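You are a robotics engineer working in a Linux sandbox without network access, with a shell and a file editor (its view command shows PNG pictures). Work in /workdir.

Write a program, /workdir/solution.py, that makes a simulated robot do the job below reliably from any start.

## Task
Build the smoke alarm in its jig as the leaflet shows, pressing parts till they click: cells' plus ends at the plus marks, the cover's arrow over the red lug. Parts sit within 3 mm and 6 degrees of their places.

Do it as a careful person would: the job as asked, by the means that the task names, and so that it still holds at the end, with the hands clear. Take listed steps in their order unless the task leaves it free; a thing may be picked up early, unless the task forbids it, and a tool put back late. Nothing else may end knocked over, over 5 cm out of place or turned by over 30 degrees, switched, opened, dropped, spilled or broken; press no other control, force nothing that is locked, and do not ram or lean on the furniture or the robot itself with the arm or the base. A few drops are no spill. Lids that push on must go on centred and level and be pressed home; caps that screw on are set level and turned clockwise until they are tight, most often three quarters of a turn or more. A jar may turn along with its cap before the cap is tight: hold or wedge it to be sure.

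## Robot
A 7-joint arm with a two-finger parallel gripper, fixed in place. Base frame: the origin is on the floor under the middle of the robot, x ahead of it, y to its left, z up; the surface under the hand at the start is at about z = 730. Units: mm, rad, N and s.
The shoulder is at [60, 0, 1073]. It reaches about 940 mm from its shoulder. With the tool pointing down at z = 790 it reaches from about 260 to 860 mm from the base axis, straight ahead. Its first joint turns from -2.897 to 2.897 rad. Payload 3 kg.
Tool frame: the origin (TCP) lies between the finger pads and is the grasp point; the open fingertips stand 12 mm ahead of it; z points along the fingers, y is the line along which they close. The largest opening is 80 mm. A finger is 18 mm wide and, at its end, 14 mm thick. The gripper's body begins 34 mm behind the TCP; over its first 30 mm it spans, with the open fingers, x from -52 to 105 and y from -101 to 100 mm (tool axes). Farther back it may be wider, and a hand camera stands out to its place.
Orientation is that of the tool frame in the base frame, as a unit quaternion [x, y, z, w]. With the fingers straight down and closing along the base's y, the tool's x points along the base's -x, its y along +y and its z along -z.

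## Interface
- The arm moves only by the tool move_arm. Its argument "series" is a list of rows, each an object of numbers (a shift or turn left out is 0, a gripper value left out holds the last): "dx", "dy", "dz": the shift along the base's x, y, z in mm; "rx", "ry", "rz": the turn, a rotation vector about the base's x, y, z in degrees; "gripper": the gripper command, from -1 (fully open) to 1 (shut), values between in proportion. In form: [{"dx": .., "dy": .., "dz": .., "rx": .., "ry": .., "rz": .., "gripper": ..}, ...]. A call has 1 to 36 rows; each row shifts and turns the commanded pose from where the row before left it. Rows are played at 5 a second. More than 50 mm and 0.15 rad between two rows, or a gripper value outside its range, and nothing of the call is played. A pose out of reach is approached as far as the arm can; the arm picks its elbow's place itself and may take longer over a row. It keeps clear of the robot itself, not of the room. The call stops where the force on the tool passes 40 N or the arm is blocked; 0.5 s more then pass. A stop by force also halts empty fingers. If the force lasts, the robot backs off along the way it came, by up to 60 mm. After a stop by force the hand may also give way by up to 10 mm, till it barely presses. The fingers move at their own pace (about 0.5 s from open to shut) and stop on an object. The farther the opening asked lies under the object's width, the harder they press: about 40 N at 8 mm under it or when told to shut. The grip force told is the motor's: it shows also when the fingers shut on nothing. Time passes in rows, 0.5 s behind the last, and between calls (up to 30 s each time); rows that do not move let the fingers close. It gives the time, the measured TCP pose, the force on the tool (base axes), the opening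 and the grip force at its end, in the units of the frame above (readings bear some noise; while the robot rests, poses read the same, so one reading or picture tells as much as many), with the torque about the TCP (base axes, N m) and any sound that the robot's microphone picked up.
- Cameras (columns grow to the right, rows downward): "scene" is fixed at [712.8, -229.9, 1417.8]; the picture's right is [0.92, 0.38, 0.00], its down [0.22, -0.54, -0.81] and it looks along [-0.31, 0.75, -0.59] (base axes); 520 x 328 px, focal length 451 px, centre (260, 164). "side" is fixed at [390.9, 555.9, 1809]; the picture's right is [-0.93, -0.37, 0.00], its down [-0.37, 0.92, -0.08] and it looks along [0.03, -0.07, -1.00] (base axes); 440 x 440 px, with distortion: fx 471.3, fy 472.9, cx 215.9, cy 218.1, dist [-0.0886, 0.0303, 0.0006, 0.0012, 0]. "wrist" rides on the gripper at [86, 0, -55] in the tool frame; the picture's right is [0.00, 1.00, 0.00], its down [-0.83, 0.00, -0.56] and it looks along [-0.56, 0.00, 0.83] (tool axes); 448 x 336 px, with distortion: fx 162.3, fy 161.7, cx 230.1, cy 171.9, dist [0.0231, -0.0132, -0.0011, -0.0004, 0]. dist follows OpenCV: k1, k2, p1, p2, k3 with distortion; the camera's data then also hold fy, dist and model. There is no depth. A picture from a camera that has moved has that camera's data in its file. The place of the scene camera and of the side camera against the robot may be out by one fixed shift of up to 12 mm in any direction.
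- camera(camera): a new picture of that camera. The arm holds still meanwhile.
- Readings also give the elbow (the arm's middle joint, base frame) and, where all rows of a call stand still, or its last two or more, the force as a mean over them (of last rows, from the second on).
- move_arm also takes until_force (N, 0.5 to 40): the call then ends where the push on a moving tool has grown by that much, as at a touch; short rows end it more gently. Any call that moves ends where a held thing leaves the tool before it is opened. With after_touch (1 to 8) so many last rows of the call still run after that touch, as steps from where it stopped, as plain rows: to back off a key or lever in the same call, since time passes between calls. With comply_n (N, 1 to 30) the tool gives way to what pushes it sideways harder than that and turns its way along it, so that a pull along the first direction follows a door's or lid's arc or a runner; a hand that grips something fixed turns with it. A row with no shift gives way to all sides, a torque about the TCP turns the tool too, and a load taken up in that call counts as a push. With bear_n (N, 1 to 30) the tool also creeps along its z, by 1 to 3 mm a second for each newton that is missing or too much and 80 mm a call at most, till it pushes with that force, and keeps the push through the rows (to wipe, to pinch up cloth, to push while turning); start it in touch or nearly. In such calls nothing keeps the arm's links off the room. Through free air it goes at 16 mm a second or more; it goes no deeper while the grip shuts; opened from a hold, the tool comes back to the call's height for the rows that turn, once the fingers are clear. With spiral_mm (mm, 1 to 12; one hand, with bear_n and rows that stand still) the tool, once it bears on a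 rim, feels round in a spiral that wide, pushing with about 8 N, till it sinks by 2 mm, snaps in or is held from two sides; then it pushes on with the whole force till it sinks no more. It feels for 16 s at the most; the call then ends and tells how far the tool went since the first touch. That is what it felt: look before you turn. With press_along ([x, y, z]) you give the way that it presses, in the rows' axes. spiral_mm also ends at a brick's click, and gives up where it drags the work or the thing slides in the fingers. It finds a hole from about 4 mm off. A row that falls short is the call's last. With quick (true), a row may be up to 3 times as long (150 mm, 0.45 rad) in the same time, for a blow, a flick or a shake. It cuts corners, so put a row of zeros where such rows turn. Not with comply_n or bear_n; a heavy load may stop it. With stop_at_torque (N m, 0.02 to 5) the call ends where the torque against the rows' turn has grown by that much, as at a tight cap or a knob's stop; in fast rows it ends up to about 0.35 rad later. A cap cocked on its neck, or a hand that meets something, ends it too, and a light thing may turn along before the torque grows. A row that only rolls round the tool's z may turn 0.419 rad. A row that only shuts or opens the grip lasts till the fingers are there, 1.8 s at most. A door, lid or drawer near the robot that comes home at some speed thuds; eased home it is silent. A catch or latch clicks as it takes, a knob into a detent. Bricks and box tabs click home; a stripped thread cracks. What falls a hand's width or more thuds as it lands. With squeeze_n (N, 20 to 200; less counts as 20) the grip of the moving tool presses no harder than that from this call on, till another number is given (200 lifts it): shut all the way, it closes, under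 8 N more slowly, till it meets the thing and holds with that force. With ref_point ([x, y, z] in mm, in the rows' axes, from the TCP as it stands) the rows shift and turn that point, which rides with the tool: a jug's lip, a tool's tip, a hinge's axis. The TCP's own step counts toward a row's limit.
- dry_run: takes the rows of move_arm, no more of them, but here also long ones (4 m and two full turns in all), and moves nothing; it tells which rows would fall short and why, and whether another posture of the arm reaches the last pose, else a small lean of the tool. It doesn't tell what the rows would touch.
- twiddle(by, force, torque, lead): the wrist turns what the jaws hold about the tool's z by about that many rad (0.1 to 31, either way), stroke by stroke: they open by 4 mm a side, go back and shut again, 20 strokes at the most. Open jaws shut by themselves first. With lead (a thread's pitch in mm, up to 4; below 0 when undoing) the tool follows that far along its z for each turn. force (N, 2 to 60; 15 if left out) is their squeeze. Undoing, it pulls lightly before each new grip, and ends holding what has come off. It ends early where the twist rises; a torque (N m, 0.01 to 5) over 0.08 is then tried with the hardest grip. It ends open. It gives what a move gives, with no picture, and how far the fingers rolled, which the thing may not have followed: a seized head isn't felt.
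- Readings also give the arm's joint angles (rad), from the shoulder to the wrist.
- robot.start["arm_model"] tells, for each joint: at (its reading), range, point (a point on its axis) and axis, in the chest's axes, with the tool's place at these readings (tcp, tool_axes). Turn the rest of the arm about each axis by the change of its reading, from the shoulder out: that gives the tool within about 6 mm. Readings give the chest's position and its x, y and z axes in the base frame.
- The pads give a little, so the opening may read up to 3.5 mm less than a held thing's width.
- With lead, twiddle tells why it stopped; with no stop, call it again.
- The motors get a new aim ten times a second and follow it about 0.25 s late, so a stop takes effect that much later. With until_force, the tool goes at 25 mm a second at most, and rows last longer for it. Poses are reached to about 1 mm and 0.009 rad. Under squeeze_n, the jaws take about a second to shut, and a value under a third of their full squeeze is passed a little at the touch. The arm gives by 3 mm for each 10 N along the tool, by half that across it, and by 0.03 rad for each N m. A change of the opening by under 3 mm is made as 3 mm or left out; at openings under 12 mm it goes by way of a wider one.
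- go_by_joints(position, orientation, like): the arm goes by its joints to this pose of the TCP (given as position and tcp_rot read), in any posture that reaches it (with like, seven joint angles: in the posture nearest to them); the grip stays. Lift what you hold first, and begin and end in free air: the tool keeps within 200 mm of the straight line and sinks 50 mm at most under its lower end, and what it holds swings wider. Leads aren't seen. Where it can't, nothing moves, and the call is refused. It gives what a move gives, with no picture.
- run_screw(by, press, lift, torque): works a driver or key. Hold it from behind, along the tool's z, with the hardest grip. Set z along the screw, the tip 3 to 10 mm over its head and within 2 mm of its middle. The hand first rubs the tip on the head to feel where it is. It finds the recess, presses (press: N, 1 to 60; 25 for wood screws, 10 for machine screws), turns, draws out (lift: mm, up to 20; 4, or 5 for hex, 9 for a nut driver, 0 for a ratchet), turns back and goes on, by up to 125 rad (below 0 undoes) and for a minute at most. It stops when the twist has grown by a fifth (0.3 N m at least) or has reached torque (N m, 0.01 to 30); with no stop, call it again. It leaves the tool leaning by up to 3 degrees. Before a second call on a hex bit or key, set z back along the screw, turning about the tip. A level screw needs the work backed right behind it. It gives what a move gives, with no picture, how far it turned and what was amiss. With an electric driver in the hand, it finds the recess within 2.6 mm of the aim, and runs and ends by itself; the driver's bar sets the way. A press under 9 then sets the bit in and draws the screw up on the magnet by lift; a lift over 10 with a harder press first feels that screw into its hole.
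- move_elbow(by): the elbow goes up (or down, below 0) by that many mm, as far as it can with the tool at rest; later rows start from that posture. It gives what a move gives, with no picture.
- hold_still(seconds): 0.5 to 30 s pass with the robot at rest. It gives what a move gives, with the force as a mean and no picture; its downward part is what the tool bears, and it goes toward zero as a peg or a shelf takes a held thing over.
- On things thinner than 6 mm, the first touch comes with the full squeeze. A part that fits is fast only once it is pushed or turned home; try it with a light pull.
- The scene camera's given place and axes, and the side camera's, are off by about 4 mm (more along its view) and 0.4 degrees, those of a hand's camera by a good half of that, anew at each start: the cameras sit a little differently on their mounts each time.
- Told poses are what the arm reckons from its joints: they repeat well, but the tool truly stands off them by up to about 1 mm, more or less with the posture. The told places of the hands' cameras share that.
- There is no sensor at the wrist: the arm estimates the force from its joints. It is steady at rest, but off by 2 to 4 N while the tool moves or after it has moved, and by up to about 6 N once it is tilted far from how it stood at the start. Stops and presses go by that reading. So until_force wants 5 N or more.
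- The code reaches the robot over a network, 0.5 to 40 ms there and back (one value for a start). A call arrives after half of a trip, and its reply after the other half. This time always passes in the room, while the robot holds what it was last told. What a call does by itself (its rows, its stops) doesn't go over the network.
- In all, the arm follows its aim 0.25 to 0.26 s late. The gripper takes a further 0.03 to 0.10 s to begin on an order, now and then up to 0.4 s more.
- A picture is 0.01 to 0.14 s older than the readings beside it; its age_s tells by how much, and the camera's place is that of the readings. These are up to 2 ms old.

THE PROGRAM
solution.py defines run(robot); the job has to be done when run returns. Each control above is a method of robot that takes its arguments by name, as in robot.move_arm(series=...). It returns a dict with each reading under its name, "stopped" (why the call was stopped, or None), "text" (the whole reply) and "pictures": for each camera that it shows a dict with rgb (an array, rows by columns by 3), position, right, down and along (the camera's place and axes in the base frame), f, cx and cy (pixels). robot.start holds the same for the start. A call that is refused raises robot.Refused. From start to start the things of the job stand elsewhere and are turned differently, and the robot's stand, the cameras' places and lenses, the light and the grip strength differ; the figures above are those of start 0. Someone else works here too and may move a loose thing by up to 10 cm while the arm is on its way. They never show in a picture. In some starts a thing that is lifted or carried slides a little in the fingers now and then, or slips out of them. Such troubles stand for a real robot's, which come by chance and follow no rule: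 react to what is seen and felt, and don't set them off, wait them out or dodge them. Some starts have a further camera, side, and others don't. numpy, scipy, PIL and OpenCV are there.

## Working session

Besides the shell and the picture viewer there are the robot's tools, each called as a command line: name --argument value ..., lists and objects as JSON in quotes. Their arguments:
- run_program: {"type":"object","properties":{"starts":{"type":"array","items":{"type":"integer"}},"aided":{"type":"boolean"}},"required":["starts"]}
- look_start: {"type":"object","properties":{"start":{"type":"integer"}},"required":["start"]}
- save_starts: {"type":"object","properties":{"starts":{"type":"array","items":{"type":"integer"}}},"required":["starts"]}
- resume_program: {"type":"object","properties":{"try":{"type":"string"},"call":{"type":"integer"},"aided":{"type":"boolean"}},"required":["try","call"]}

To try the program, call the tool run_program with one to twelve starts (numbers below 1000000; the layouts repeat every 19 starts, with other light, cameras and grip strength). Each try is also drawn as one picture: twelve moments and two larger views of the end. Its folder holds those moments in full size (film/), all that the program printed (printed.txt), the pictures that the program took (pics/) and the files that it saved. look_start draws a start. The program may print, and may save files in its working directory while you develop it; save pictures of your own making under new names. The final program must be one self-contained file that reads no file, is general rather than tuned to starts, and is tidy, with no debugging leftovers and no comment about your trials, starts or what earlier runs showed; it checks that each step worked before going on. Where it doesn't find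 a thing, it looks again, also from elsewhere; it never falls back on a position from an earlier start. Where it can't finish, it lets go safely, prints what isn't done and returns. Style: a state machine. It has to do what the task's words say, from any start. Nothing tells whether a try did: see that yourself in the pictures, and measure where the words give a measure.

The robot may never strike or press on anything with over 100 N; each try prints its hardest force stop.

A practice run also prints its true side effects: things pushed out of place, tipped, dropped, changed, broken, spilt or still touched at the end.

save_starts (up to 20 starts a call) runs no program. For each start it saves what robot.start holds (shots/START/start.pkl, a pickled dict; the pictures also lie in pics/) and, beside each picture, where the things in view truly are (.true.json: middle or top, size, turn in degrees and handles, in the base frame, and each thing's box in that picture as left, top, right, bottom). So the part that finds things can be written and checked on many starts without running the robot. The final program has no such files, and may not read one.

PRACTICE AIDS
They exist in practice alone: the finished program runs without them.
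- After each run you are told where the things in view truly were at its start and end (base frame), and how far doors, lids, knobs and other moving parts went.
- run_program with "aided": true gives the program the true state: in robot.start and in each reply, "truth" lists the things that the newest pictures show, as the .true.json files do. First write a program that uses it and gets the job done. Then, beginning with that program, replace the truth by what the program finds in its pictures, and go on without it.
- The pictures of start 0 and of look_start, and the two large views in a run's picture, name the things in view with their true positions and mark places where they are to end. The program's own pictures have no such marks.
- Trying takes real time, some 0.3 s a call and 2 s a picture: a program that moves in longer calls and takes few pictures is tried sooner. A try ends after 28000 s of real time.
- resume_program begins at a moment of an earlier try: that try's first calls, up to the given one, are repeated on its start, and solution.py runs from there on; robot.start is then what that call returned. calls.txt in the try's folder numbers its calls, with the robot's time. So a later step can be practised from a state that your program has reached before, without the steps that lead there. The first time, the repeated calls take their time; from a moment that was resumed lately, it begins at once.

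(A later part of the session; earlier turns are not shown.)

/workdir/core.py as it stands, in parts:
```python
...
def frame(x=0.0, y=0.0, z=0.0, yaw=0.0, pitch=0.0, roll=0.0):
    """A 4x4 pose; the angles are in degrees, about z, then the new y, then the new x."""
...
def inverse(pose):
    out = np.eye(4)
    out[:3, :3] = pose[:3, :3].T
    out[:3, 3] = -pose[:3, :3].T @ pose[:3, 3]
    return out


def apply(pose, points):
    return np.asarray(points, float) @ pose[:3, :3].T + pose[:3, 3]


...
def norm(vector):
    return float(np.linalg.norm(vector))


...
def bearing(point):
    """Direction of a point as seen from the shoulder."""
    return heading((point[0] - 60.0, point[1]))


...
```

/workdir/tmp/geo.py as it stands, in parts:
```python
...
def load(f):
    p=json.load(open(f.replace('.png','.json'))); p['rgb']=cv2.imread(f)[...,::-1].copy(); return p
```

```bash
cd /workdir && cat src/h_find.py src/i_bench.py src/k_job.py
```

```text
# ---------------------------------------------------------------- finding things in pictures

ON_SIDE, ON_EDGE, UPSIDE_DOWN = frame(pitch=90), frame(pitch=90) @ frame(yaw=90), frame(pitch=180)
USUAL_LAYS = {"cell": [ON_SIDE], "pipe": [ON_SIDE, frame()],
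              **{kind: [ON_SIDE, frame()] for kind in TWO_WAY}}
OTHER_LAYS = {"cell": [], "shell": [], "cover": [], "board": [UPSIDE_DOWN], "stand": [], "rest": [], "jig": [],
              "pipe": [UPSIDE_DOWN], **{kind: [ON_EDGE, UPSIDE_DOWN] for kind in TWO_WAY}}
SUPPORTS = ("jig", "stand", "rest")
PROPPED = ("board", "cell")
JITTER = np.vstack([np.zeros(6), np.random.default_rng(0).normal(size=(39, 6))])


def lays_of(kind, all_ways):
    return USUAL_LAYS.get(kind, [frame()]) + (OTHER_LAYS.get(kind, [UPSIDE_DOWN, ON_SIDE]) if all_ways else [])


def thinned(points, count):
    return points[np.random.default_rng(0).permutation(len(points))[:count]]


class Template:
    """What a thing that lies one way looks like from above: points of each colour, and points around it."""

    def __init__(self, kind, lay):
        thing = Thing(kind, lay)
        self.colour = thing.solids[0].colour
        low, high = thing.outline.min(0), thing.outline.max(0)
        self.height = high[2] - low[2]
        gap = 2.5 + 0.25 * self.height
        x, y = np.mgrid[low[0] - 2 * gap:high[0] + 2 * gap, low[1] - 2 * gap:high[1] + 2 * gap]
        heights, met = thing.from_above(x, y)
        points = np.stack([x, y, np.where(met < 0, low[2] + self.height / 2, heights)], -1)
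        colours = np.array([solid.colour for solid in thing.solids] + ["table"])[met]
        origin = np.r_[points[colours == self.colour].mean(0)[:2], low[2]]
        self.pose = frame(*-origin) @ lay
        self.size = math.sqrt((colours == self.colour).sum() / math.pi)
        self.patches = []
        for colour in set(colours.ravel()) - {"table"}:
            region = colours == colour
            core = ndimage.binary_erosion(region)
            weight = 1.0 if colour == self.colour else 0.5
            self.patches.append((colour, weight, thinned(points[core if core.sum() > 12 else region] - origin, int(80 * weight))))
        distance = ndimage.distance_transform_edt(met < 0)
        self.around = thinned(points[(distance > gap) & (distance < 1.6 * gap)] - origin, 60)
        self.round = kind in ROUND and abs(lay[2, 2]) > 0.9


@lru_cache(maxsize=None)
def templates(kind, all_ways):
    return [Template(kind, lay) for lay in lays_of(kind, all_ways)]


class Evidence:
    """Pictures of the table, and what is still unexplained in them."""

    def __init__(self, views, table):
        self.views, self.table = views, table
        self.explained = [np.zeros(view.image.shape[:2], np.float32) for view in views]
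        self.known = []
        self.maps = {}

    def claim(self, thing, supports=False):
        """Takes a thing as found. Where it may support others, only its own colours are explained."""
        self.known.append(thing)
        self.maps.clear()
        for view, explained in zip(self.views, self.explained):
            shown = view.render(thing.solids, thing.pose, thing.outline)
            if not supports:
                np.maximum(explained, widened((shown >= 0).astype(np.float32), 1), out=explained)
            for colour in {solid.colour for solid in thing.solids} if (shown >= 0).any() else ():
                region = np.isin(shown, [k for k, solid in enumerate(thing.solids) if solid.colour == colour])
                np.maximum(explained, widened(region.astype(np.float32), 2) * view.likeness(colour), out=explained)

    def map(self, index, colour, palette):
        """The likeness to a colour, as against the thing's other colours and what is explained."""
        if (index, colour, palette) not in self.maps:
            view = self.views[index]
            like = view.likeness(colour)
            rivals = sum(view.likeness(other) for other in palette) + 0.12
            self.maps[index, colour, palette] = like / rivals * (like > self.explained[index])
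        return self.maps[index, colour, palette]

    def seen(self, points, colour, palette, indices):
        """How much a two-dimensional array of points looks like a colour, over the pictures that show them."""
        total, weights = 0.0, 1e-3
        for index in indices:
            view = self.views[index]
            pixels = view.project(points)
            weight = view.inside(pixels) * view.sample(pixels, view.unblocked, cv2.INTER_NEAREST)
            weight = weight * np.minimum((view.eye[2] - self.table) ** 2 / ((points - view.eye) ** 2).sum(-1), 0.8)
            total = total + weight * view.sample(pixels, self.map(index, colour, palette), cv2.INTER_LINEAR)
            weights = weights + weight
        return total / weights

    def best_views(self, point, count=3):
        def shows(view):
            pixel = view.project(point)
            return view.inside(pixel) and view.unblocked[int(pixel[1]), int(pixel[0])]
        indices = [index for index, view in enumerate(self.views) if shows(view)]
        return sorted(indices, key=lambda index: norm(self.views[index].eye - point))[:count]

    def candidates(self, template, palette, area, count):
        """The places in an area where a blob of the template's colour and size is seen."""
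        pitch = float(np.clip(template.size / 3, 2, 6))
        points, allowed = area.grid(pitch, self.table + 0.7 * template.height)
        seen = (self.seen(points, template.colour, palette, range(len(self.views))) * allowed).astype(np.float32)
        inner, outer = (cv2.GaussianBlur(seen, (0, 0), k * template.size / pitch) for k in (0.6, 1.5))
        response = inner - 0.8 * outer
        peaks = (response == ndimage.maximum_filter(response, 5)) & (response > 0.06)
        return points[peaks][np.argsort(-response[peaks])[:count]]

    def match(self, template, palette, places, indices):
        """Scores rows of (x, y, z, yaw, pitch, roll) by how well the template's colours are seen there."""
        turns = Rotation.from_euler("ZYX", places[:, 3:], degrees=True).as_matrix().transpose(0, 2, 1)

        def mean(points, colour):
            return self.seen(points @ turns + places[:, None, :3], colour, palette, indices).mean(1)

        inside = sum(weight * mean(points, colour) for colour, weight, points in template.patches)
        return inside / sum(patch[1] for patch in template.patches) - 0.6 * mean(template.around, template.colour)

    def climb(self, template, palette, place, steps, indices):
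        for scale in (1.0, 0.7, 0.5, 0.3):
            places = place + JITTER * steps * scale
            scores = self.match(template, palette, places, indices)
            place = places[scores.argmax()]
        return scores.max(), place

    def guesses(self, kind, template, palette, point, propped):
        """The best-matching poses of a template near a point, for two of its turns, with their scores."""
        indices = self.best_views(point)
        if not indices:
            return []
        shift = 1.5 + 0.12 * template.size
        steps = np.array([shift, shift, 0, 0 if template.round else 5, 0, 0])
        place = np.r_[point[:2], self.table, 0, 0, 0]
        if template.size > 50:
            place = self.climb(template, palette, place, steps, indices)[1]
        yaws = np.arange(0, 1 if template.round else 360, 3 if template.size > 30 else 10)
        places = place + np.outer(yaws, (0, 0, 0, 1, 0, 0))
        scores = self.match(template, palette, places, indices)
        tops = np.flatnonzero(scores == ndimage.maximum_filter1d(scores, max(1, len(yaws) // 6), mode="wrap"))
        found = []
        for place in places[tops[np.argsort(-scores[tops])[:2]]]:
            score, place = self.climb(template, palette, place, steps, indices)
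            if propped:
                score, place = self.climb(template, palette, place + (0, 0, 4, 0, 0, 0), (2, 2, 3, 3, 3, 3), indices)
            found.append((score, frame(*place) @ template.pose))
        return found

    def fitted(self, kind, pose, propped):
        thing = Thing(kind, pose)
        views = [self.views[index] for index in self.best_views(thing.centre)]
        others = [(other.solids, other.pose) for other in self.known
                  if other.kind != "leaflet" and norm(other.centre - thing.centre) < 130]
        return fit(views, thing.solids, pose, (3, 3, 3, 6, 6, 8) if propped else (3, 3, 0, 0, 0, 8),
                   ground=ground_of(kind), others=others)

    def find(self, kind, area, all_ways=False, propped=None, tried=3):
        """The best find of a kind of thing in an area, scored from 0 to 1; None if there is no trace of it."""
        propped = kind in PROPPED if propped is None else propped
        palette = tuple({solid.colour for solid in MODELS[kind]} | {"table"})
        ways = templates(kind, all_ways)
        guesses = [guess for point in self.candidates(ways[0], palette, area, 4) for template in ways
                   for guess in self.guesses(kind, template, palette, point, propped)]
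        guesses.sort(key=lambda guess: -guess[0])
        finds = []
        for score, pose in guesses[:tried]:
            if score > 0.6 * guesses[0][0] > 0.05:
                pose, edges = self.fitted(kind, pose, propped)
                finds.append(Thing(kind, level_cell(pose) if kind == "cell" else pose, (score + edges) / 2))
                finds[-1].parts = (score, edges)
        return max(finds, key=lambda thing: thing.score, default=None)


def ground_of(kind):
    """The colour taken to lie behind a thing's outline; a cell may lie on light or dark."""
    return "mesh" if kind == "cell" else "table"


@dataclass
class Area:
    """A rectangle on the table, given in a frame."""
    pose: np.ndarray
    x: tuple
    y: tuple

    def grid(self, pitch, height):
        """Its points at a height, and which of them lie within the arm's reach."""
        x, y = np.mgrid[self.x[0]:self.x[1]:pitch, self.y[0]:self.y[1]:pitch]
        points = apply(self.pose, np.stack([x, y, 0 * x], -1))
        points[..., 2] = height
        radius = np.linalg.norm(points[..., :2], axis=-1)
        return points, (radius > 300) & (radius < 930)


def around(point, half):
    return Area(frame(*point), (-half, half), (-half, half))

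# ---------------------------------------------------------------- the workplace

class Setback(Exception):
    """Something did not go as planned; the step can be tried again."""


class Bench:
    """Knows what lies where, and moves the hand among it."""

    def __init__(self, robot):
        self.robot = robot
        self.arm = Arm(robot)
        self.mount = CAMERA_MOUNT
        self.things = {}
        self.clutter = []
        self.bare = np.zeros((0, 2))

    @property
    def jig(self):
        return self.things["jig"].pose

    @property
    def table(self):
        return self.jig[2, 3]

    def relief(self, without=None):
        return Relief([thing.patch for name, thing in self.things.items() if name != without] + self.clutter, self.table)

    def neighbours(self, point, without=None, radius=130):
        return [(thing.solids, thing.pose) for name, thing in self.things.items()
                if name not in (without, "leaflet") and norm(thing.centre - point) < radius]

    def picture(self):
        return View(self.robot.camera(camera="wrist")["pictures"]["wrist"], self.arm.width, self.mount)

    def reaches(self, tool):
        return self.arm.kinematics.reaches(tool) and self.arm.kinematics.reaches(shifted(tool, z=35))

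    def route(self, goal, opening, load):
        """Waypoints up, across and down to the goal: as low as the things on the way allow,
        and round the leaflet if need be."""
        start, relief = self.arm.aim, self.relief()
        hanging = np.vstack([finger_points(0, round(max(opening or 0, self.arm.width)))[::3], load])
        lowest = max(start[2, 3], goal[2, 3])
        for height in lowest + np.arange(0, 200, 10):
            ends = [shifted(pose, z=height - pose[2, 3]) for pose in (start, goal)]
            upright = [tool_pose(*stance(pose)[:4]) for pose in ends]
            for retreat in (0, 50, 110):
                aside = [shifted(pose, *(-retreat * self.jig[:3, 1])) for pose in upright]
                if retreat and min(norm(pose[:2, 3]) for pose in aside) < NEAR_BASE - 20:
                    aside = [a if norm(a[:2, 3]) > NEAR_BASE - 20 else b for a, b in zip(aside, upright)]
                way = [ends[0], upright[0], *aside, upright[1], ends[1]]
                if all(relief.passes(apply(pose, HAND_BODY), apply(pose, hanging)) for pose in through(way, 12, 6)):
                    return way + [goal]
        raise Setback("no free way for the hand")

    def travel(self, goal, opening=None, load=np.zeros((0, 3))):
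        way = self.route(goal, opening, load)
        if opening is not None and abs(opening - self.arm.width) > 2 and way[0][2, 3] > self.arm.aim[2, 3] + 1:
            self.go(way[0])
        self.go(*way, opening=opening, rest=1)

    def go(self, *poses, **options):
        if not self.arm.move(*poses, **options):
            raise Setback(f"the arm stopped: {self.arm.stopped}")

    def untwist(self):
        """Brings the elbow upright again, high over the front of the jig."""
        perch = apply(self.jig, (0, -40, 160))
        perch[:2] *= max(1.0, 480 / norm(perch[:2]))
        pose = tool_pose(*perch, bearing(perch) + 45)
        self.travel(pose)
        self.arm.repose(pose)

    def viewpoint(self, point, yaw, height, relief):
        """A pose with the camera nearly over a point, as low as there is room for; None if there is none."""
        for beyond in (45, 10, 80):
            for extra in (0, 15, 35):
                tool = tool_pose(*(point[:2] + polar(beyond, yaw)), self.table + height + extra, yaw)
                if (norm(tool[:2, 3]) > NEAR_BASE - 15 and relief.passes(apply(tool, HAND_BODY), apply(tool, finger_points(0, 40)))
                        and self.arm.kinematics.reaches(tool)):
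                    return tool
        return None

    def look_at(self, point, height, count=2):
        """Close pictures of a point from directions well apart."""
        relief, views, taken = self.relief(), [], []
        now = wrist_turn(self.arm.aim)
        for turn in sorted(range(-90, 181, 15), key=lambda turn: abs(turn - now)):
            if len(views) < count and all(abs(turn - other) >= 75 for other in taken):
                tool = self.viewpoint(point, bearing(point) + turn, height, relief)
                if tool is not None:
                    self.travel(tool, 40)
                    views.append(self.picture())
                    taken.append(turn)
        return views

    def spots(self, near, radius, relief):
        """Bare places on the table with that much room around them, the nearest first."""
        ring = np.array([(*polar(r, a), self.table + 1) for r in np.arange(radius, 0, -15) for a in range(0, 360, 15)])
        order = np.argsort(np.linalg.norm(self.bare - near[:2], axis=1))
        return (spot for spot in self.bare[order]
                if NEAR_BASE < norm(spot) < 760 and relief.gap(ring + (*spot, 0), -1) > 0)

# ---------------------------------------------------------------- the job

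@dataclass
class Step:
    """A part, what it sits on, and its seat there."""
    name: str
    kind: str
    base: str
    seat: np.ndarray
    clicks: bool = True


STEPS_OF_LEAFLET = [
    Step("shell", "shell", "jig", frame(z=JIG_TOP), False),
    Step("board", "board", "shell", frame(z=8), False),
    Step("chamber", "chamber", "board", frame(z=1.7)),
    Step("emitter", "emitter", "chamber", frame(-8, 0, 2.2)),
    Step("receiver", "receiver", "chamber", frame(8, 0, 2.2)),
    Step("pipe", "pipe", "board", frame(-40.2, -20.5, 1.7)),
    Step("radio", "radio", "board", frame(44.85, -11, 1.7)),
    Step("horn", "horn", "board", frame(-43.1, 4, 1.7)),
    Step("screen", "screen", "board", frame(z=1.7)),
    Step("lid", "lid", "screen", frame(z=23.2)),
    Step("first cell", "cell", "shell", frame(-0.6, 47, 10) @ CELL_FLAT),
    Step("second cell", "cell", "shell", frame(-0.6, -47, 10) @ CELL_FLAT),
    Step("cover", "cover", "shell", frame(z=6.8)),
    Step("button", "button", "cover", frame(45.2, -20, 29.3)),
    Step("cap", "cap", "cover", frame(z=29.6)),
]


@dataclass
class Plan:
    """How to take a part; with a lean it is set down on the table, without it goes to its seat."""
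    name: str
    grip: Grip
    lean: float = None


def strain(tool):
    return abs(wrist_turn(tool) - 45)


class Planner:
    """Chooses grips and places for which the hand has room and the arm has reach."""

    def __init__(self, bench, step, name):
        self.bench, self.step, self.name = bench, step, name
        self.relief = bench.relief(without=name)

    def seatings(self, held, grip):
        """The tool's poses that put a held part on its seat, the roomiest first, each with its room."""
        kind = self.step.kind
        seat = self.bench.things[self.step.base].pose @ self.step.seat
        turns = range(0, 360, 15) if kind in ROUND else (0, 180) if kind in TWO_WAY else (0,)
        tools = [seat @ frame(yaw=turn) @ inverse(held) for turn in turns]
        drop = CELL_DROP if kind == "cell" else 0.0
        rated = [(self.relief.room(shifted(tool, z=drop), grip.width, grip.width + RELEASE), tool) for tool in tools]
        return sorted([pair for pair in rated if pair[0]], key=lambda pair: (-min(pair[0], 7), strain(pair[1])))

    def seating(self, held, grip):
        return next((pair for pair in self.seatings(held, grip) if self.bench.reaches(pair[1])), (0, None))

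    def takings(self, thing, grips):
        """The grips that can be had on a thing, the roomiest first, each with its room."""
        rated = [(self.relief.room(thing.pose @ grip.tool, grip.width, grip.opening), grip) for grip in grips]
        rated.sort(key=lambda pair: (-min(pair[0], 7), strain(thing.pose @ pair[1].tool)))
        return ((room, grip) for room, grip in rated if room and self.bench.reaches(thing.pose @ grip.tool))

    def direct(self, thing):
        best, most = None, 0
        for room, grip in self.takings(thing, GRIPS[thing.kind]):
            if min(room, 4) <= most:
                break
            room = min(room, self.seating(inverse(grip.tool), grip)[0], 4)
            if room > most:
                best, most = Plan(self.name, grip), room
        return best

    def turning(self, thing):
        options = list(turning_grips(thing, self.bench.table))
        for room, grip in self.takings(thing, [grip for grip, _ in options]):
            if room >= 2:
                return Plan(self.name, grip, next(lean for other, lean in options if other is grip))
        return None

    def onward(self, thing):
        """A plan that brings the part nearer to its seat from where it lies, if there is one."""
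        return self.direct(thing) if right_way_up(thing) else self.turning(thing)

    def shifting(self, thing):
        for _, grip in self.takings(thing, list(shifting_grips(thing, self.bench.table))):
            return Plan(self.name, grip, 0.0)
        return None

    def parking(self, kind, held, plan, near):
        """The tool's pose that sets a held part down on a free place from which the work can go on."""
        table = self.bench.table
        shape = Thing(kind, tool_pose(0, 0, 0, 0, plan.lean) @ held)
        foot = np.r_[shape.centre[:2], shape.outline[:, 2].min()]
        radius = np.linalg.norm(shape.outline[:, :2] - foot[:2], axis=1).max()
        for spot in self.bench.spots(near, max(radius + 5, 30), self.relief):
            for turn in sorted(range(-90, 196, 15), key=lambda turn: abs(turn - (110 if plan.lean < 0 else 45))):
                move = frame(*spot, table, bearing(spot) + turn) @ frame(*-foot)
                tool = move @ tool_pose(0, 0, 0, 0, plan.lean)
                if self.relief.room(tool, plan.grip.width, plan.grip.opening) < 7 or not self.bench.reaches(tool):
                    continue
                if self.name != self.step.name or self.onward(resting(kind, tool @ held, table)):
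                    return tool
        raise Setback("no free place on the table")


RELEASE = 6.0
CELL_DROP = 7.6
```

```bash
cd /workdir && cat dev.py dev2.py tmp/ds.py tmp/t5.py build.py sh.py; cat solution.py
```

```text
import sys; sys.path.insert(0,'/workdir')
import warnings; warnings.filterwarnings("ignore")
from core import *
import pickle,os
TN={'shell':'alarm shell','board':'green circuit board','chamber':'black sensor chamber','cover':'alarm cover','emitter':'orange emitter','receiver':'purple receiver','horn':'brass horn','pipe':'red light pipe','radio':'blue radio module','screen':'insect screen','lid':'grey chamber lid','cell':'purple cell','button':'teal test button','cap':'yellow dust cap'}
def P(p): return '[%.2f %.2f %.2f | %.1f %.1f %.1f]'%(*p[:3,3],*Rotation.from_matrix(p[:3,:3]).as_euler('ZYX',degrees=True))
class Dev:
    def __init__(s,robot,state=None):
        s.r=robot; s.a=Arm(robot); s.f=open('log.txt','w'); s.mount=CAMERA_MOUNT; s.S={}
        if state: s.S=pickle.load(open(state,'rb')); s.mount=s.S['mount']; s.jig=s.S['jig']
    def save(s,n): s.S['mount']=s.mount; s.S['jig']=s.jig; pickle.dump(s.S,open(f'/workdir/tmp/st_{n}.pkl','wb')); s.log('SAVED',n,'at t',s.a.reading['time'])
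    def log(s,*x): print(*x,file=s.f,flush=True)
    def show(s,tag):
        l=s.a.reading
        ex={k:v for k,v in l.items() if k not in('time','position','tcp_rot','ft_force','ft_torque','width','finger_force','stopped','text','pictures','truth','elbow','chest position','chest axes','arm_model','joint angles','mean force',"joints allow a turn about the tool's z of") and not k.startswith('stop')}
        s.log(' ',tag,'t',l['time'],l['position'],'F',s.a.force.round(1),'w',l['width'],l['finger_force'],(l['stopped'] or '')[:90],ex or '')
    def view(s):
        r=s.r.camera(camera='wrist'); s.truth=r.get('truth',[]); return View(r['pictures']['wrist'],s.a.width,s.mount)
    def tr(s,nm,cam=None):
        T=s.r.camera(camera=cam).get('truth',[]) if cam else s.truth
        x=[(t['centre'],t['yaw'],t['tilt']) for t in T if t['name']==TN[nm]]; s.log('  truth',nm,x); return x
    def calib(s,J,yaw):
        a=s.a; az=bearing(J); V=[]
        a.move(tool_pose(*J,900,az-80),opening=80)
        for dx,dy,z,y in((0,0,815,-80),(0,0,815,10),(0,0,815,100),(0,0,815,190),(-70,-40,900,100),(70,-40,880,0)):
            c=apply(frame(*J,0,yaw),[dx,dy,z]); a.move(tool_pose(*c,az+y),rest=1); V.append(s.view())
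        a.move(tool_pose(*J,800,az),tool_pose(*J,760,az),opening=0); a.feel_down(20); z=a.pose[2,3]-FINGERTIP-JIG_TOP; a.rise(80)
        s.mount,s.jig,sc=calibrate(V,frame(*J,z,yaw)); s.log('calib',P(s.jig),sc,(s.mount-CAMERA_MOUNT)[:3,3].round(2),np.degrees(turn_between(CAMERA_MOUNT,s.mount)).round(2))
    def goto(s,pose,z=820,**k):
        a=s.a; up=a.aim.copy(); up[2,3]=max(z,up[2,3]); over=pose.copy(); over[2,3]=max(z,over[2,3])
        ok=a.move(up,over,pose,**k)
        if not ok: s.show('goto stopped')
    def look(s,c,yaw,z,off=50):
        u=polar(1,yaw); s.goto(tool_pose(c[0]+off*u[0],c[1]+off*u[1],z,yaw),z=z+5,opening=80,rest=1); return s.view()
    def init(s,nm,k=0):
        t=[t for t in s.S.get('truth',s.r.start.get('truth')) if t['name']==TN[nm]][k]
        p=frame(*t['centre'][:2],s.jig[2,3],t['yaw'])
        return p@frame(0,5 if nm=='shell' else 0)
    def press(s,seat_z,maxf=33):
        a=s.a
        hit=a.feel_down(a.pose[2,3]-seat_z+4,6); s.show('touch dz %.2f'%(a.pose[2,3]-seat_z))
        for i in range(9):
            a.rise(-2,rest=2); s.show('press dz %.2f'%(a.pose[2,3]-seat_z))
            if a.force[2]>maxf-5 or a.stopped: break
        a.move(shifted(a.aim,z=a.pose[2,3]-a.aim[2,3]),rest=1); s.show('eased')
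    def pick(s,nm,pose,g,opening,z=820):
        a=s.a; T=pose@g
        s.goto(shifted(T,z=30),z,opening=opening); a.settle(shifted(T,z=12)); a.move(shifted(a.aim,z=-12),step=6,rest=1); s.show('at grasp')
        a.grip(0); s.show('gripped'); held=inverse(a.pose)@pose
        a.rise(20,step=8,rest=1); v=s.view()
        p2,sc=fit([v],MODELS[nm],v.tool@held,(2,2,0.3,1,1,3)); h2=inverse(v.tool)@p2
        s.log('in hand',nm,'%.2f'%sc,P(inverse(held)@h2)); s.tr(nm)
        return h2
    def place(s,nm,held,seat,opening,z=820,above=12,maxf=33):
        a=s.a; T=seat@inverse(held)
        s.goto(shifted(T,z=above+10),z); a.settle(shifted(T,z=above)); s.show('above '+P(T)); s.view()
        s.press(T[2,3],maxf); s.log('  part at',P(inverse(s.jig)@a.pose@held))
        a.grip(opening); a.rise(40,step=15); s.show('released')

    def loc(s,nm,yaws,z,off=50,lee=(5,5,.5,0,0,20),p=None):
        if p is None: p=s.init(nm)
        V=[s.look(p[:3,3],y,z,off) for y in yaws]
        q,sc=fit(V,MODELS[nm],p,lee); s.log('located',nm,P(q),'%.2f'%sc); s.tr(nm); return q
    def poke(s,T,maxf=36):
        a=s.a
        s.goto(shifted(T,z=10),T[2,3]+30,opening=0); s.press(T[2,3],maxf); a.rise(30,step=15)
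_take=Arm.take
def take(self,reading):
    _take(self,reading)
    t=reading['text']
    for l in t.split('\n'):
        if any(k in l.lower() for k in('click','sound','heard','thud','snap')):
            open('sounds.txt','a').write('%s %s\n'%(reading['time'],l[:300]))
Arm.take=take
LY={'emitter':(3.95,18.5),'receiver':(3.95,18.5),'pipe':(5.65,21.5),'radio':(6.3,19.5)}
def lying(nm,x,y,z,yaw): return frame(x,y,z+LY[nm][0],yaw,90)@frame(z=-LY[nm][1]/2)
def loc_lying(d,nm,yaws,c=None):
    p=d.init(nm) if c is None else c; V=[d.look(p[:3,3],y,775,45) for y in yaws]; t=d.tr(nm)[0]; R=[]
    for y in range(0,360,90):
        q,sc=fit(V,MODELS[nm],lying(nm,*t[0][:2],d.jig[2,3],t[1]+y),(3,3,.3,0,0,15)); R.append((sc,y,q))
    d.log('lying',nm,[(round(r[0],2),r[1]) for r in R]); return max(R,key=lambda r:r[0])[2]
def stand(d,nm,p,spot,Y,l1=50,l2=-33,corner=12.5,opening=24):
    a=d.a; top=heading(p[:3,2]); z0=d.jig[2,3]; L=math.radians(abs(l1))
    c=apply(p,[0,0,corner+12*math.sin(L)-9*math.cos(L)])
    T=tool_pose(c[0],c[1],z0+12.2*math.cos(L)+9*math.sin(L)+0.8,top+(0 if l1>0 else 180),l1)
    d.log('pick',P(T),a.kinematics.solve(T) is not None)
    H=tool_pose(c[0],c[1],840,top+(0 if l1>0 else 180)); a.move(shifted(a.aim,z=840-a.aim[2,3]),opening=opening); a.repose(H); d.show('reposed')
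    a.move(shifted(T,z=60),shifted(T,z=15)); a.settle(shifted(T,z=10)); a.move(shifted(a.aim,z=-10),step=4,rest=1); d.show('at grasp'); d.view()
    a.grip(0); d.show('gripped'); held=inverse(a.pose)@p
    a.rise(30,step=10,rest=1); v=d.view(); d.tr(nm)
    p2,sc=fit([v],MODELS[nm],v.tool@held,(1,1,1,5,5,5)); d.log('in hand %.2f'%sc,P(inverse(held)@inverse(v.tool)@p2))
    U=tool_pose(*spot,0,Y,l2); q=U@held; low=min(apply(q,[(sx*LY[nm][0],0,0) for sx in(-1,1)])[:,2])
    U=shifted(U,spot[0]-q[0,3],spot[1]-q[1,3],z0-low); d.log('put',P(U),a.kinematics.solve(U) is not None)
    a.rise(50); a.move(tool_pose(*U[:2,3],840,Y),shifted(U,z=60),shifted(U,z=6),rest=1); d.show('over'); d.view(); d.tr(nm)
    a.feel_down(8,5,1.0); d.show('down %.2f'%(a.pose[2,3]-U[2,3])); d.tr(nm,'wrist')
    a.grip(opening+6); d.tr(nm,'wrist'); q=a.pose@held
    a.move(a.aim@frame(z=-25),step=8); a.rise(50); a.move(tool_pose(*spot,830,Y)); d.tr(nm,'wrist')
    return frame(q[0,3],q[1,3],z0,heading(q[:3,1])-90)
def from_truth(t,z0):
    nm=[k for k,v in TN.items() if v==t['name']]
    if not nm: return None
    nm=nm[0]; c=t['centre']
    if nm=='cell': return Thing(nm,frame(*c,t['yaw'],90))
    if t['tilt']>60: return Thing(nm,lying(nm,c[0],c[1],z0,t['yaw']+(0 if nm=='pipe' else 180)))
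    return Thing(nm,frame(c[0],c[1],z0,t['yaw'])@frame(0,5 if nm=='shell' else 0))
def leaflet(jig): return Thing('leaflet',jig@frame(0,153,0,0,0,62))
import json,glob
def load_view(run,n,mount,width=40):
    f=glob.glob(f'/workdir/runs/{run}*/pics/{n:03d}_wrist.png')[0]; p=json.load(open(f[:-3]+'json')); p['rgb']=cv2.imread(f)[:,:,::-1]
    return View(p,width,mount)
def ortho(v,pose,z,half,s,at=(0,0)):
    g=np.arange(-half,half,1/s); x,y=np.meshgrid(g+at[0],-g+at[1]); px=v.project(apply(pose,np.stack([x,y,0*x+z],-1)))
    return (np.clip(v.sample(px)*150,0,255)*v.inside(px)[...,None]).astype(np.uint8)[:,:,::-1].copy()
def sheet(ims,n,name='a'):
    ims=list(ims)
    while len(ims)%n: ims.append(0*ims[0])
    cv2.imwrite(f'/workdir/tmp/{name}.png',np.vstack([np.hstack(ims[i:i+n]) for i in range(0,len(ims),n)]))
from dev import *
class D(Bench):
    def __init__(s,robot,state):
        super().__init__(robot); s.f=open('log.txt','w'); s.a=s.arm; s.r=robot
        S=pickle.load(open(f'/workdir/tmp/st_{state}.pkl','rb')); s.mount=S['mount']; jig=S['jig']; z0=jig[2,3]
        if 'things' in S: s.things={k:Thing(*v) for k,v in S['things'].items()}
        else:
            for t in S['truth']:
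                x=from_truth(t,z0)
                if x: s.things[x.kind if x.kind!='cell' else 'second cell' if 'first cell' in s.things else 'first cell']=x
            s.things.update(jig=Thing('jig',jig),leaflet=leaflet(jig),**{k:Thing(k,S[k]) for k in('shell','board','chamber')})
        s.bare=apply(jig,[(x,y,0) for x in range(-320,321,20) for y in range(-160,121,20)])[:,:2]
        s.clutter=[(lambda t:t.patch)(Thing('board',jig@frame(x,y,-6))) for x,y in((-230,-80),(-250,-170))]
    log=Dev.log; show=Dev.show
    def save(s,n): pickle.dump(dict(mount=s.mount,jig=s.jig,things={k:(t.kind,t.pose) for k,t in s.things.items()}),open(f'/workdir/tmp/st_{n}.pkl','wb')); s.log('SAVED',n,'at t',s.a.reading['time'])
    def picture(s):
        r=s.r.camera(camera='wrist'); s.truth=r.get('truth',[]); return View(r['pictures']['wrist'],s.a.width,s.mount)
    def tr(s,kind,cam=None):
        T=s.r.camera(camera=cam).get('truth',[]) if cam else s.truth
        x=[(t['centre'],t['yaw'],t['tilt'],t['foot_top_z']) for t in T if t['name']==TN[kind]]; s.log('  truth',kind,x); return [t for t in T if t['name']==TN[kind]]
    def locate(s,name):
        t=s.things[name]
        if abs(s.a.joints[2])>0.9: s.untwist(); s.show('untwisted')
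        V=s.look_at(t.centre,t.outline[:,2].max()-s.table+30); T=s.tr(t.kind)
        T=min(T,key=lambda u:norm(np.array(u['centre'])-t.centre))
        if norm(np.array(T['centre'][:2])-t.centre[:2])>8: s.log('MOVED'); s.things[name]=from_truth(T,s.table); return s.locate(name)
        lee=(4,4,3,3,3,15) if t.kind=='cell' else (4,4,.3,0,0,15)
        p,sc=fit(V,t.solids,t.pose,lee,others=s.neighbours(t.centre,name),ground='mesh' if t.kind=='cell' else 'table')
        if t.kind=='cell': p=level_cell(p)
        s.things[name]=Thing(t.kind,p); s.log('located',name,P(p),'%.2f'%sc)
    def pick(s,plan):
        a=s.a; t=s.things[plan.name]; g=plan.grip; T=t.pose@g.tool
        up=max(12,t.outline[:,2].max()+8-apply(T,finger_points(g.width,g.opening))[:,2].min())
        s.travel(shifted(T,z=up),g.opening); a.settle(shifted(T,z=up)); v=s.picture()
        p,sc=fit([v],t.solids,t.pose,(1,1,0,0,0,2),spans=(2.5,1.5),others=s.neighbours(t.centre,plan.name),ground='mesh' if t.kind=='cell' else 'table'); s.log('  pregrasp %.2f'%sc,(p-t.pose)[:3,3].round(2),'up',round(up,1),P(T))
        if sc<0.4: s.log('LOW'); s.tr(t.kind); p=t.pose
        a.move(shifted(a.aim,*(p@g.tool-T)[:3,3])); a.feel_down(up,8,5); s.show('at grasp')
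        a.grip(0); s.show('gripped'); held=inverse(a.pose)@p; del s.things[plan.name]
        a.rise(15,step=8,rest=1); v=s.picture(); s.tr(t.kind)
        return s.inhand(v,t.kind,held)
    def inhand(s,v,kind,held):
        p2,sc=fit([v],MODELS[kind],v.tool@held,(1,1,0.3,1,1,2),spans=(2.5,1.5),others=s.neighbours(v.tool[:3,3]),ground='mesh' if kind=='cell' else 'table'); h2=inverse(v.tool)@p2
        s.log('  in hand %.2f'%sc,P(h2@inverse(held)),'held',P(h2)); return h2
    def park(s,pl,plan,kind,held):
        a=s.a; T=pl.parking(kind,held,plan,a.pose[:3,3]); s.log('  park',P(T),'wrist',wrist_turn(T))
        s.travel(shifted(T,z=12),load=Thing(kind,held).outline); s.picture(); s.tr(kind)
        a.move(shifted(T,z=3),step=5); a.feel_down(5,5,1); s.show('down %.2f'%(a.pose[2,3]-T[2,3]))
        s.things[plan.name]=resting(kind,a.pose@held,s.table); a.grip(plan.grip.opening); s.picture(); s.tr(kind); a.rise(25,step=8)
    def press(s,z,maxf):
        a=s.a; c=a.clicks
        for i in range(10):
            a.rise(-1.7,rest=2); s.show('press dz %.2f'%(a.pose[2,3]-z))
            if a.force[2]>maxf-5 or a.stopped or a.clicks>c: break
        a.move(shifted(a.aim,z=a.pose[2,3]-a.aim[2,3]),rest=1); s.show('eased dz %.2f'%(a.pose[2,3]-z))
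        return a.clicks>c
    def refit(s,V,name,lee=(1.5,1.5,0,0,0,2),extra=()):
        t=s.things[name]; p,sc=fit(V,t.solids,t.pose,lee,spans=(2.5,1.5),others=s.neighbours(t.centre,name)+list(extra)); s.log('  refit',name,'%.2f'%sc,P(inverse(t.pose)@p),'in jig',P(inverse(s.jig)@p))
        if sc>0.4: s.things[name]=Thing(t.kind,p)
    def insert(s,pl,plan,held):
        a=s.a; st=pl.step; kind=st.kind; room,T=pl.seating(held,plan.grip); s.log('  seat room',room,'yaw in jig',wrap(heading(T[:3,1])-90-heading(s.jig[:3,0])))
        load=Thing(kind,held).outline; entry=max(CELL_DROP if kind=='cell' else 0,-pl.relief.gap(apply(T,load),2))
        s.travel(shifted(T,z=entry+12),load=load); v=s.picture(); h2=s.inhand(v,kind,held); held=h2
        if st.base!='screen': s.refit([v],st.base,extra=[(MODELS[kind],v.tool@held)])
        T=min((t for _,t in pl.seatings(held,plan.grip)),key=lambda t:norm(turn_between(t,T)))
        a.settle(shifted(T,z=entry+3)); s.show('entry %.1f'%entry); c=a.clicks
        a.feel_down(entry+6-(CELL_DROP+3 if kind=='cell' else 0),6,2); s.show('touch dz %.2f'%(a.pose[2,3]-T[2,3]))
        if kind!='cell' and a.clicks==c: s.press(T[2,3],22)
        s.log('  part at',P(inverse(s.things[st.base].pose)@a.pose@held))
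        a.grip(plan.grip.width+RELEASE); s.show('opened'); a.rise(25,step=10); s.picture(); s.tr(kind)
        seat=T@held; s.things[st.name]=Thing(kind,seat)
        if a.clicks==c:
            top=s.things[st.name].outline[:,2].max(); op=34 if kind=='screen' else 0
            U=tool_pose(*seat[:2,3],top+FINGERTIP,heading(T[:3,1])-90)
            a.rise(20); a.grip(op); a.move(shifted(U,z=12)); a.feel_down(18,6,2); s.show('poke dz %.2f'%(a.pose[2,3]-U[2,3])); s.press(U[2,3],38); a.rise(25)
        V=s.look_at(s.things[st.name].centre,s.things[st.name].outline[:,2].max()-s.table+25); s.tr(kind); s.refit(V,st.name,(1.5,1.5,1.5,1,1,3))
        if kind=='screen': s.things[st.name]=Thing(kind,seat)
    def do(s,name):
        st=[x for x in STEPS_OF_LEAFLET if x.name==name][0]; s.log('=====',name)
        for i in range(4):
            s.locate(name); t=s.things[name]; pl=Planner(s,st,name); plan=pl.onward(t) or pl.shifting(t); s.log('  plan lean',plan.lean)
            held=s.pick(plan)
            if plan.lean is None: s.insert(pl,plan,held); s.save(name.replace(' ','')); return
            s.park(pl,plan,t.kind,held)
import sys; sys.path.insert(0,'/workdir')
from dev import *
def dataset(path):
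    out,T,T0=pickle.load(open(path,'rb')); c=path[:-4]+'_cal.pkl'
    if not os.path.exists(c):
        L=T['leaflet']; J=frame(*L['centre'][:2],730,L['yaw'])@frame(0,-252)
        V=[View(p,w,CAMERA_MOUNT) for t,p,w,_ in out if t=='calib']
        pickle.dump(calibrate(V,J),open(c,'wb'))
    mount,jig,sc=pickle.load(open(c,'rb'))
    V={}
    for t,p,w,tr in out: v=View(p,w,mount); v.truth=tr; V.setdefault(t,[]).append(v)
    return V,jig,sc,T0,T
def rgb(v): return np.clip(v.image[...,::-1]*150,0,255).astype(np.uint8)
if __name__=='__main__':
    ims=[]
    for n in(0,5,6,9):
        V,jig,sc,T0,T=dataset(f'/workdir/runs/022_start{n}/data.pkl'); print(n,P(jig),round(sc,2),(V['over'][0].mount-CAMERA_MOUNT)[:3,3].round(1),apply(inverse(jig),T['leaflet']['centre']).round(1))
        ims+=[rgb(v)[:290] for v in V['survey']]
    sheet(ims,4)
from ds import *
import time
def truth_of(kind,T0,t):
    c=[u for u in T0 if u['name']==TN.get(kind)]
    if not c: return None
    return min(c,key=lambda u:norm(np.array(u['centre'])-t.centre))
for n in(0,5,6,9):
    out,T,T0=pickle.load(open(f'/workdir/runs/022_start{n}/data.pkl','rb'))
    V=[View(p,w,CAMERA_MOUNT) for t,p,w,_ in out]; tags=[o[0] for o in out]
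    for v,tag in zip(V,tags):
        if tag in('scan','over'):
            t0=time.time(); j=Evidence([v],730).find('jig',around((0,0,0),930)); print(n,tag,j and (P(j.pose),np.round(j.parts,2)),round(time.time()-t0,2))
    C=[v for v,t in zip(V,tags) if t=='calib']; m,J,sc=calibrate(C,j.pose); print(P(J),sc); pickle.dump((m,J,sc),open(f'/workdir/runs/022_start{n}/data_cal.pkl','wb'))
import glob,sys
src=''.join(open(f).read() for f in sorted(glob.glob('/workdir/src/*.py')))
open('/workdir/core.py','w').write(src)
if len(sys.argv)>1: open('/workdir/solution.py','w').write(src)
import sys,glob,cv2,numpy as np
# usage: sh.py run idx,idx,... [x0 y0 x1 y1 scale]
D=sorted(glob.glob('/workdir/runs/*'))[-1] if sys.argv[1]=='-' else glob.glob('/workdir/runs/%s*'%sys.argv[1])[0]
fs=sorted(glob.glob(D+'/pics/*_wrist.png'),key=lambda f:int(f.split('/')[-1].split('_')[0]))
sel=[fs[int(i)] for i in sys.argv[2].split(',')] if sys.argv[2]!='all' else fs
x0,y0,x1,y1,s=[int(x) for x in sys.argv[3:8]] if len(sys.argv)>3 else (0,0,448,336,1)
ims=[]
for f in sel:
    im=cv2.resize(cv2.imread(f)[y0:y1,x0:x1],None,fx=s,fy=s,interpolation=cv2.INTER_CUBIC)
    cv2.putText(im,f.split('/')[-1][:-10],(3,14),0,.5,(0,0,255),1); ims.append(im)
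n=max(1,min(len(ims),1500//ims[0].shape[1]))
while len(ims)%n: ims.append(0*ims[0])
cv2.imwrite('/workdir/tmp/a.png',np.vstack([np.hstack(ims[i:i+n]) for i in range(0,len(ims),n)]))
import sys; sys.path.insert(0,'/workdir')
from dev import *
def run(robot):
    b=Bench(robot); a=b.arm; out=[]; T={}
    def note(tr):
        for t in tr:
            if t['name']!='purple cell': T[t['name']]=t
        c=[t for t in tr if t['name']=='purple cell']
        if len(c)==2: T['cell0'],T['cell1']=c
    def pic(tag):
        r=robot.camera(camera='wrist'); note(r.get('truth',[])); out.append((tag,r['pictures']['wrist'],a.width,r.get('truth',[]))); return View(r['pictures']['wrist'],a.width,b.mount)
    note(robot.start['truth']); L=T['leaflet']; J=frame(*L['centre'][:2],730,L['yaw'])@frame(0,-252)
    try:
        p=a.pose[:3,3]; az=bearing(p)
        for turn in(0,150,-90): b.go(tool_pose(p[0],p[1],1100,az+turn),rest=1); pic('scan')
        c=J[:2,3]; az=bearing(c); b.go(tool_pose(*c,1100,az),tool_pose(*c,1000,az),rest=1); pic('over')
        V=[]
        for dx,dy,z,y in((70,-40,880,0),(0,0,815,-80),(0,0,815,10),(0,0,815,100),(0,0,815,190),(-70,-40,900,100)):
            b.go(tool_pose(*apply(J,[dx,dy,0])[:2],z,az+y),rest=1); V.append(pic('calib'))
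        b.things={'jig':Thing('jig',J),'leaflet':leaflet(J)}
        for x in(-240,-80,80,240):
            b.go(tool_pose(*apply(J,[x,-10,0])[:2],940,L['yaw']+90),rest=1); pic('survey')
        for k in('cell0','cell1','green circuit board'):
            for n in range(2):
                t=T[k]; b.picture=lambda k=k:pic(k); b.things['x']=Thing('cover',J); b.look_at(np.array(t['centre'],float),60)
                break
    except Exception as e: print('ERR',repr(e))
    pickle.dump((out,T,robot.start['truth']),open('data.pkl','wb'))
```

```bash
cd /workdir/tmp && python3 ../build.py && python3 ds.py
```

```text
0 [444.35 529.40 730.00 | -45.0 0.0 0.0] 0.77 [ 2.1 -1.6 -5.6] [1.000e-01 2.498e+02 1.330e+02]
5 [481.27 493.44 730.00 | -45.1 0.0 0.0] 0.77 [-0.5  0.5 -5.6] [ -1.7 249.8 133. ]
6 [539.86 10.93 730.00 | -89.8 0.0 0.0] 0.8 [-2.1  1.5 -3.3] [  1.6 249.1 133. ]
9 [374.41 459.06 730.00 | -45.1 0.0 0.0] 0.82 [-1.   0.4 -0.6] [ -9.2 225.9 133. ]
```

View /workdir/tmp/a.png

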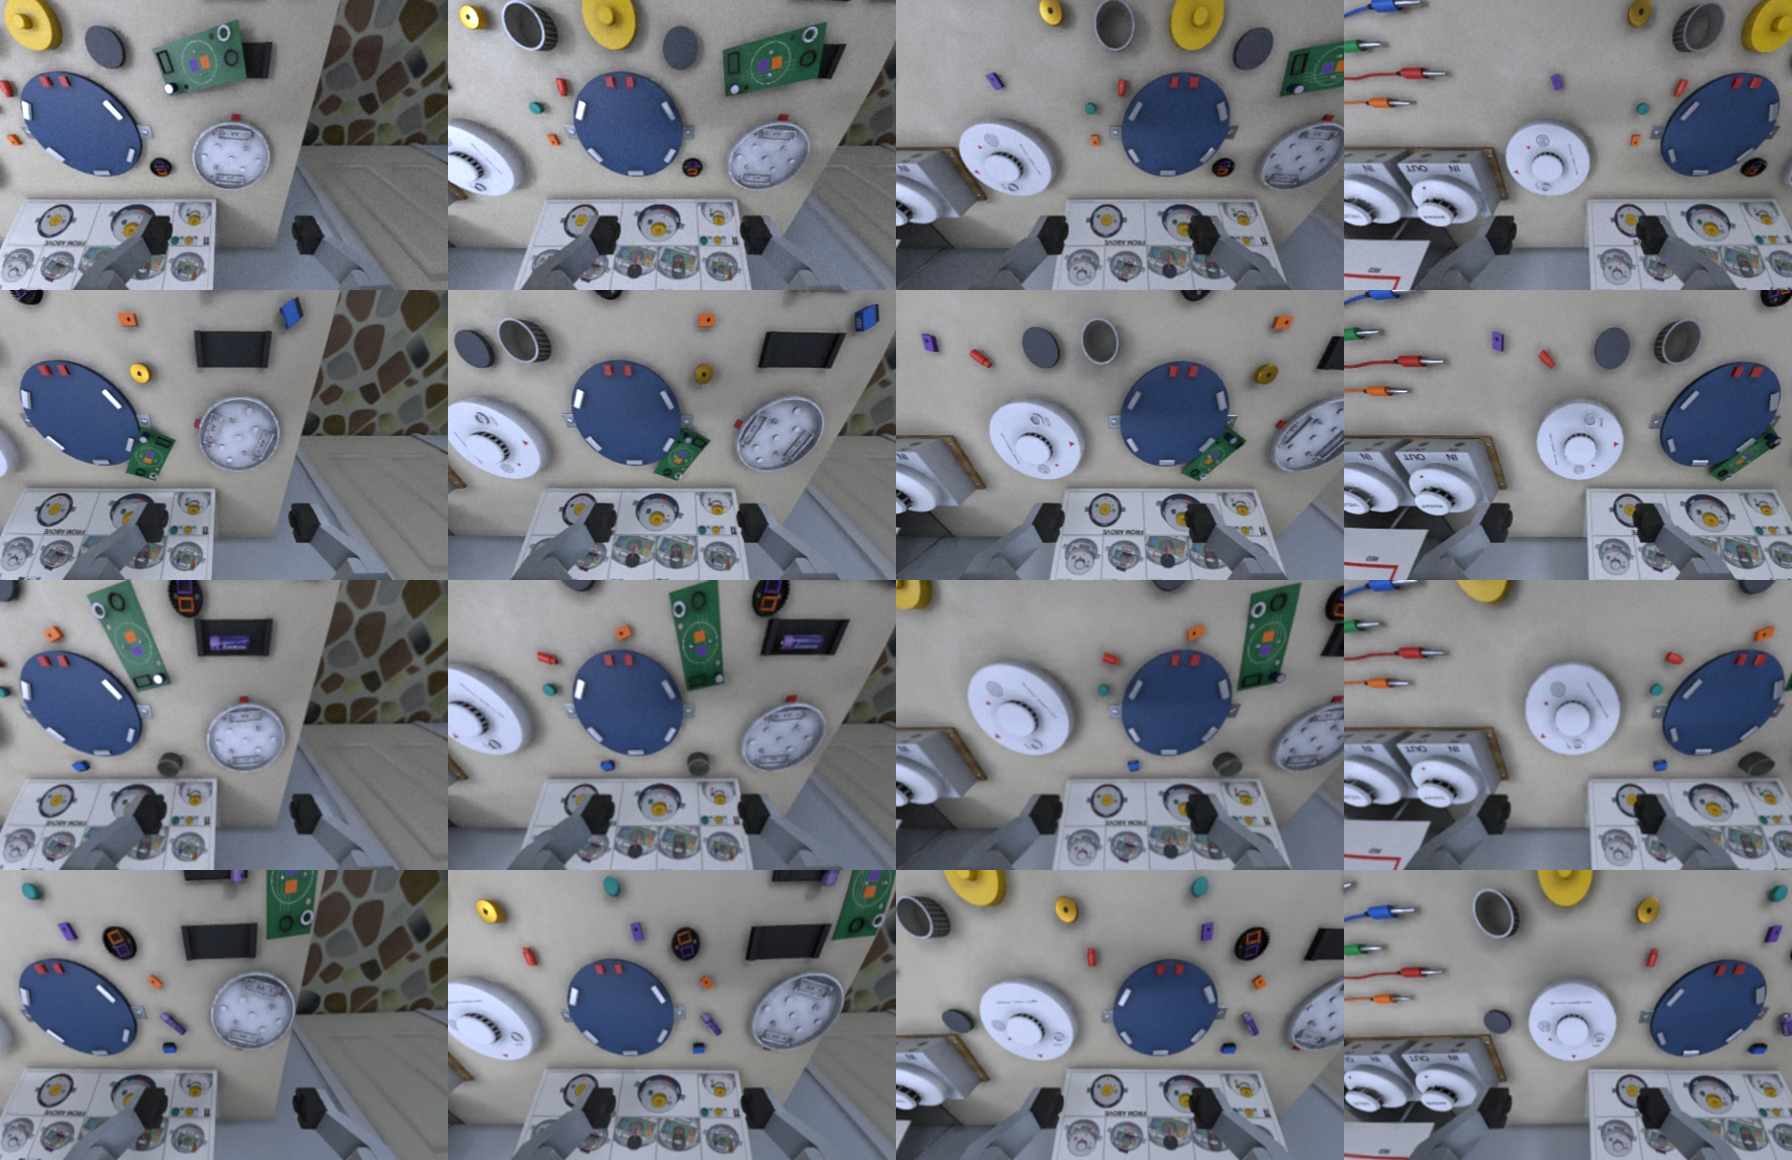

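View /workdir/start0/pics/000_scene.png

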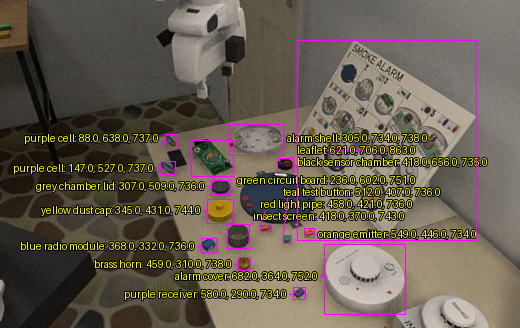

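```bash
cd /workdir && cat > tmp/lay.py <<'E'
from ds import *
for n in range(19):
    T={}
    for f in glob.glob(f'/workdir/shots/{n}/**/*.true.json',recursive=True):
        d=json.load(open(f)); d=d if isinstance(d,list) else d.get('things',d)
        for t in d: T[t['name'],tuple(np.round(np.array(t['centre'])/5)) if t['name']=='purple cell' else 0]=t
    s=pickle.load(open(f'/workdir/shots/{n}/start.pkl','rb'))
    L=T.get(('leaflet',0))
    if not L: print(n,'no leaflet',len(T)); continue
    J=frame(*L['centre'][:2],730,L['yaw'])@frame(0,-250)
    Q=np.array([apply(inverse(J),t['centre']) for k,t in T.items() if k[0]!='leaflet']); R=[norm(t['centre'][:2]) for k,t in T.items() if k[0]!='leaflet']
    print(n,np.round(J[:2,3]),L['yaw'],'r',round(norm(J[:2,3])),'az',round(bearing(J[:2,3])),'x',Q[:,0].min().round(),Q[:,0].max().round(),'y',Q[:,1].min().round(),Q[:,1].max().round(),'R',round(min(R)),round(max(R)),len(Q),np.round(s['position']))
print(sorted({k[0] for k in T}))
E
cd tmp && python3 lay.py
```

```text
0 [444. 529.] -45.0 r 691 az 54 x -329.0 285.0 y -212.0 71.0 R 496 795 15 [ 355.  432. 1059.]
1 no leaflet 15
2 no leaflet 15
3 no leaflet 15
4 no leaflet 16
5 [480. 494.] -45.0 r 689 az 50 x -315.0 338.0 y -220.0 71.0 R 483 767 15 [ 339.  446. 1047.]
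6 [539.  10.] -90.0 r 539 az 1 x -326.0 340.0 y -196.0 116.0 R 364 659 15 [ 420. -101. 1034.]
7 no leaflet 15
8 no leaflet 15
9 [345. 455.] -47.0 r 571 az 58 x -310.0 376.0 y -164.0 94.0 R 436 698 15 [318. 409. 973.]
10 no leaflet 16
11 no leaflet 15
12 no leaflet 15
13 no leaflet 16
14 no leaflet 15
15 no leaflet 16
16 no leaflet 15
17 no leaflet 15
18 no leaflet 15
['alarm cover', 'alarm shell', 'black sensor chamber', 'blue radio module', 'brass horn', 'green circuit board', 'grey chamber lid', 'insect screen', 'orange emitter', 'purple cell', 'purple receiver', 'red light pipe', 'teal test button', 'yellow dust cap']
```

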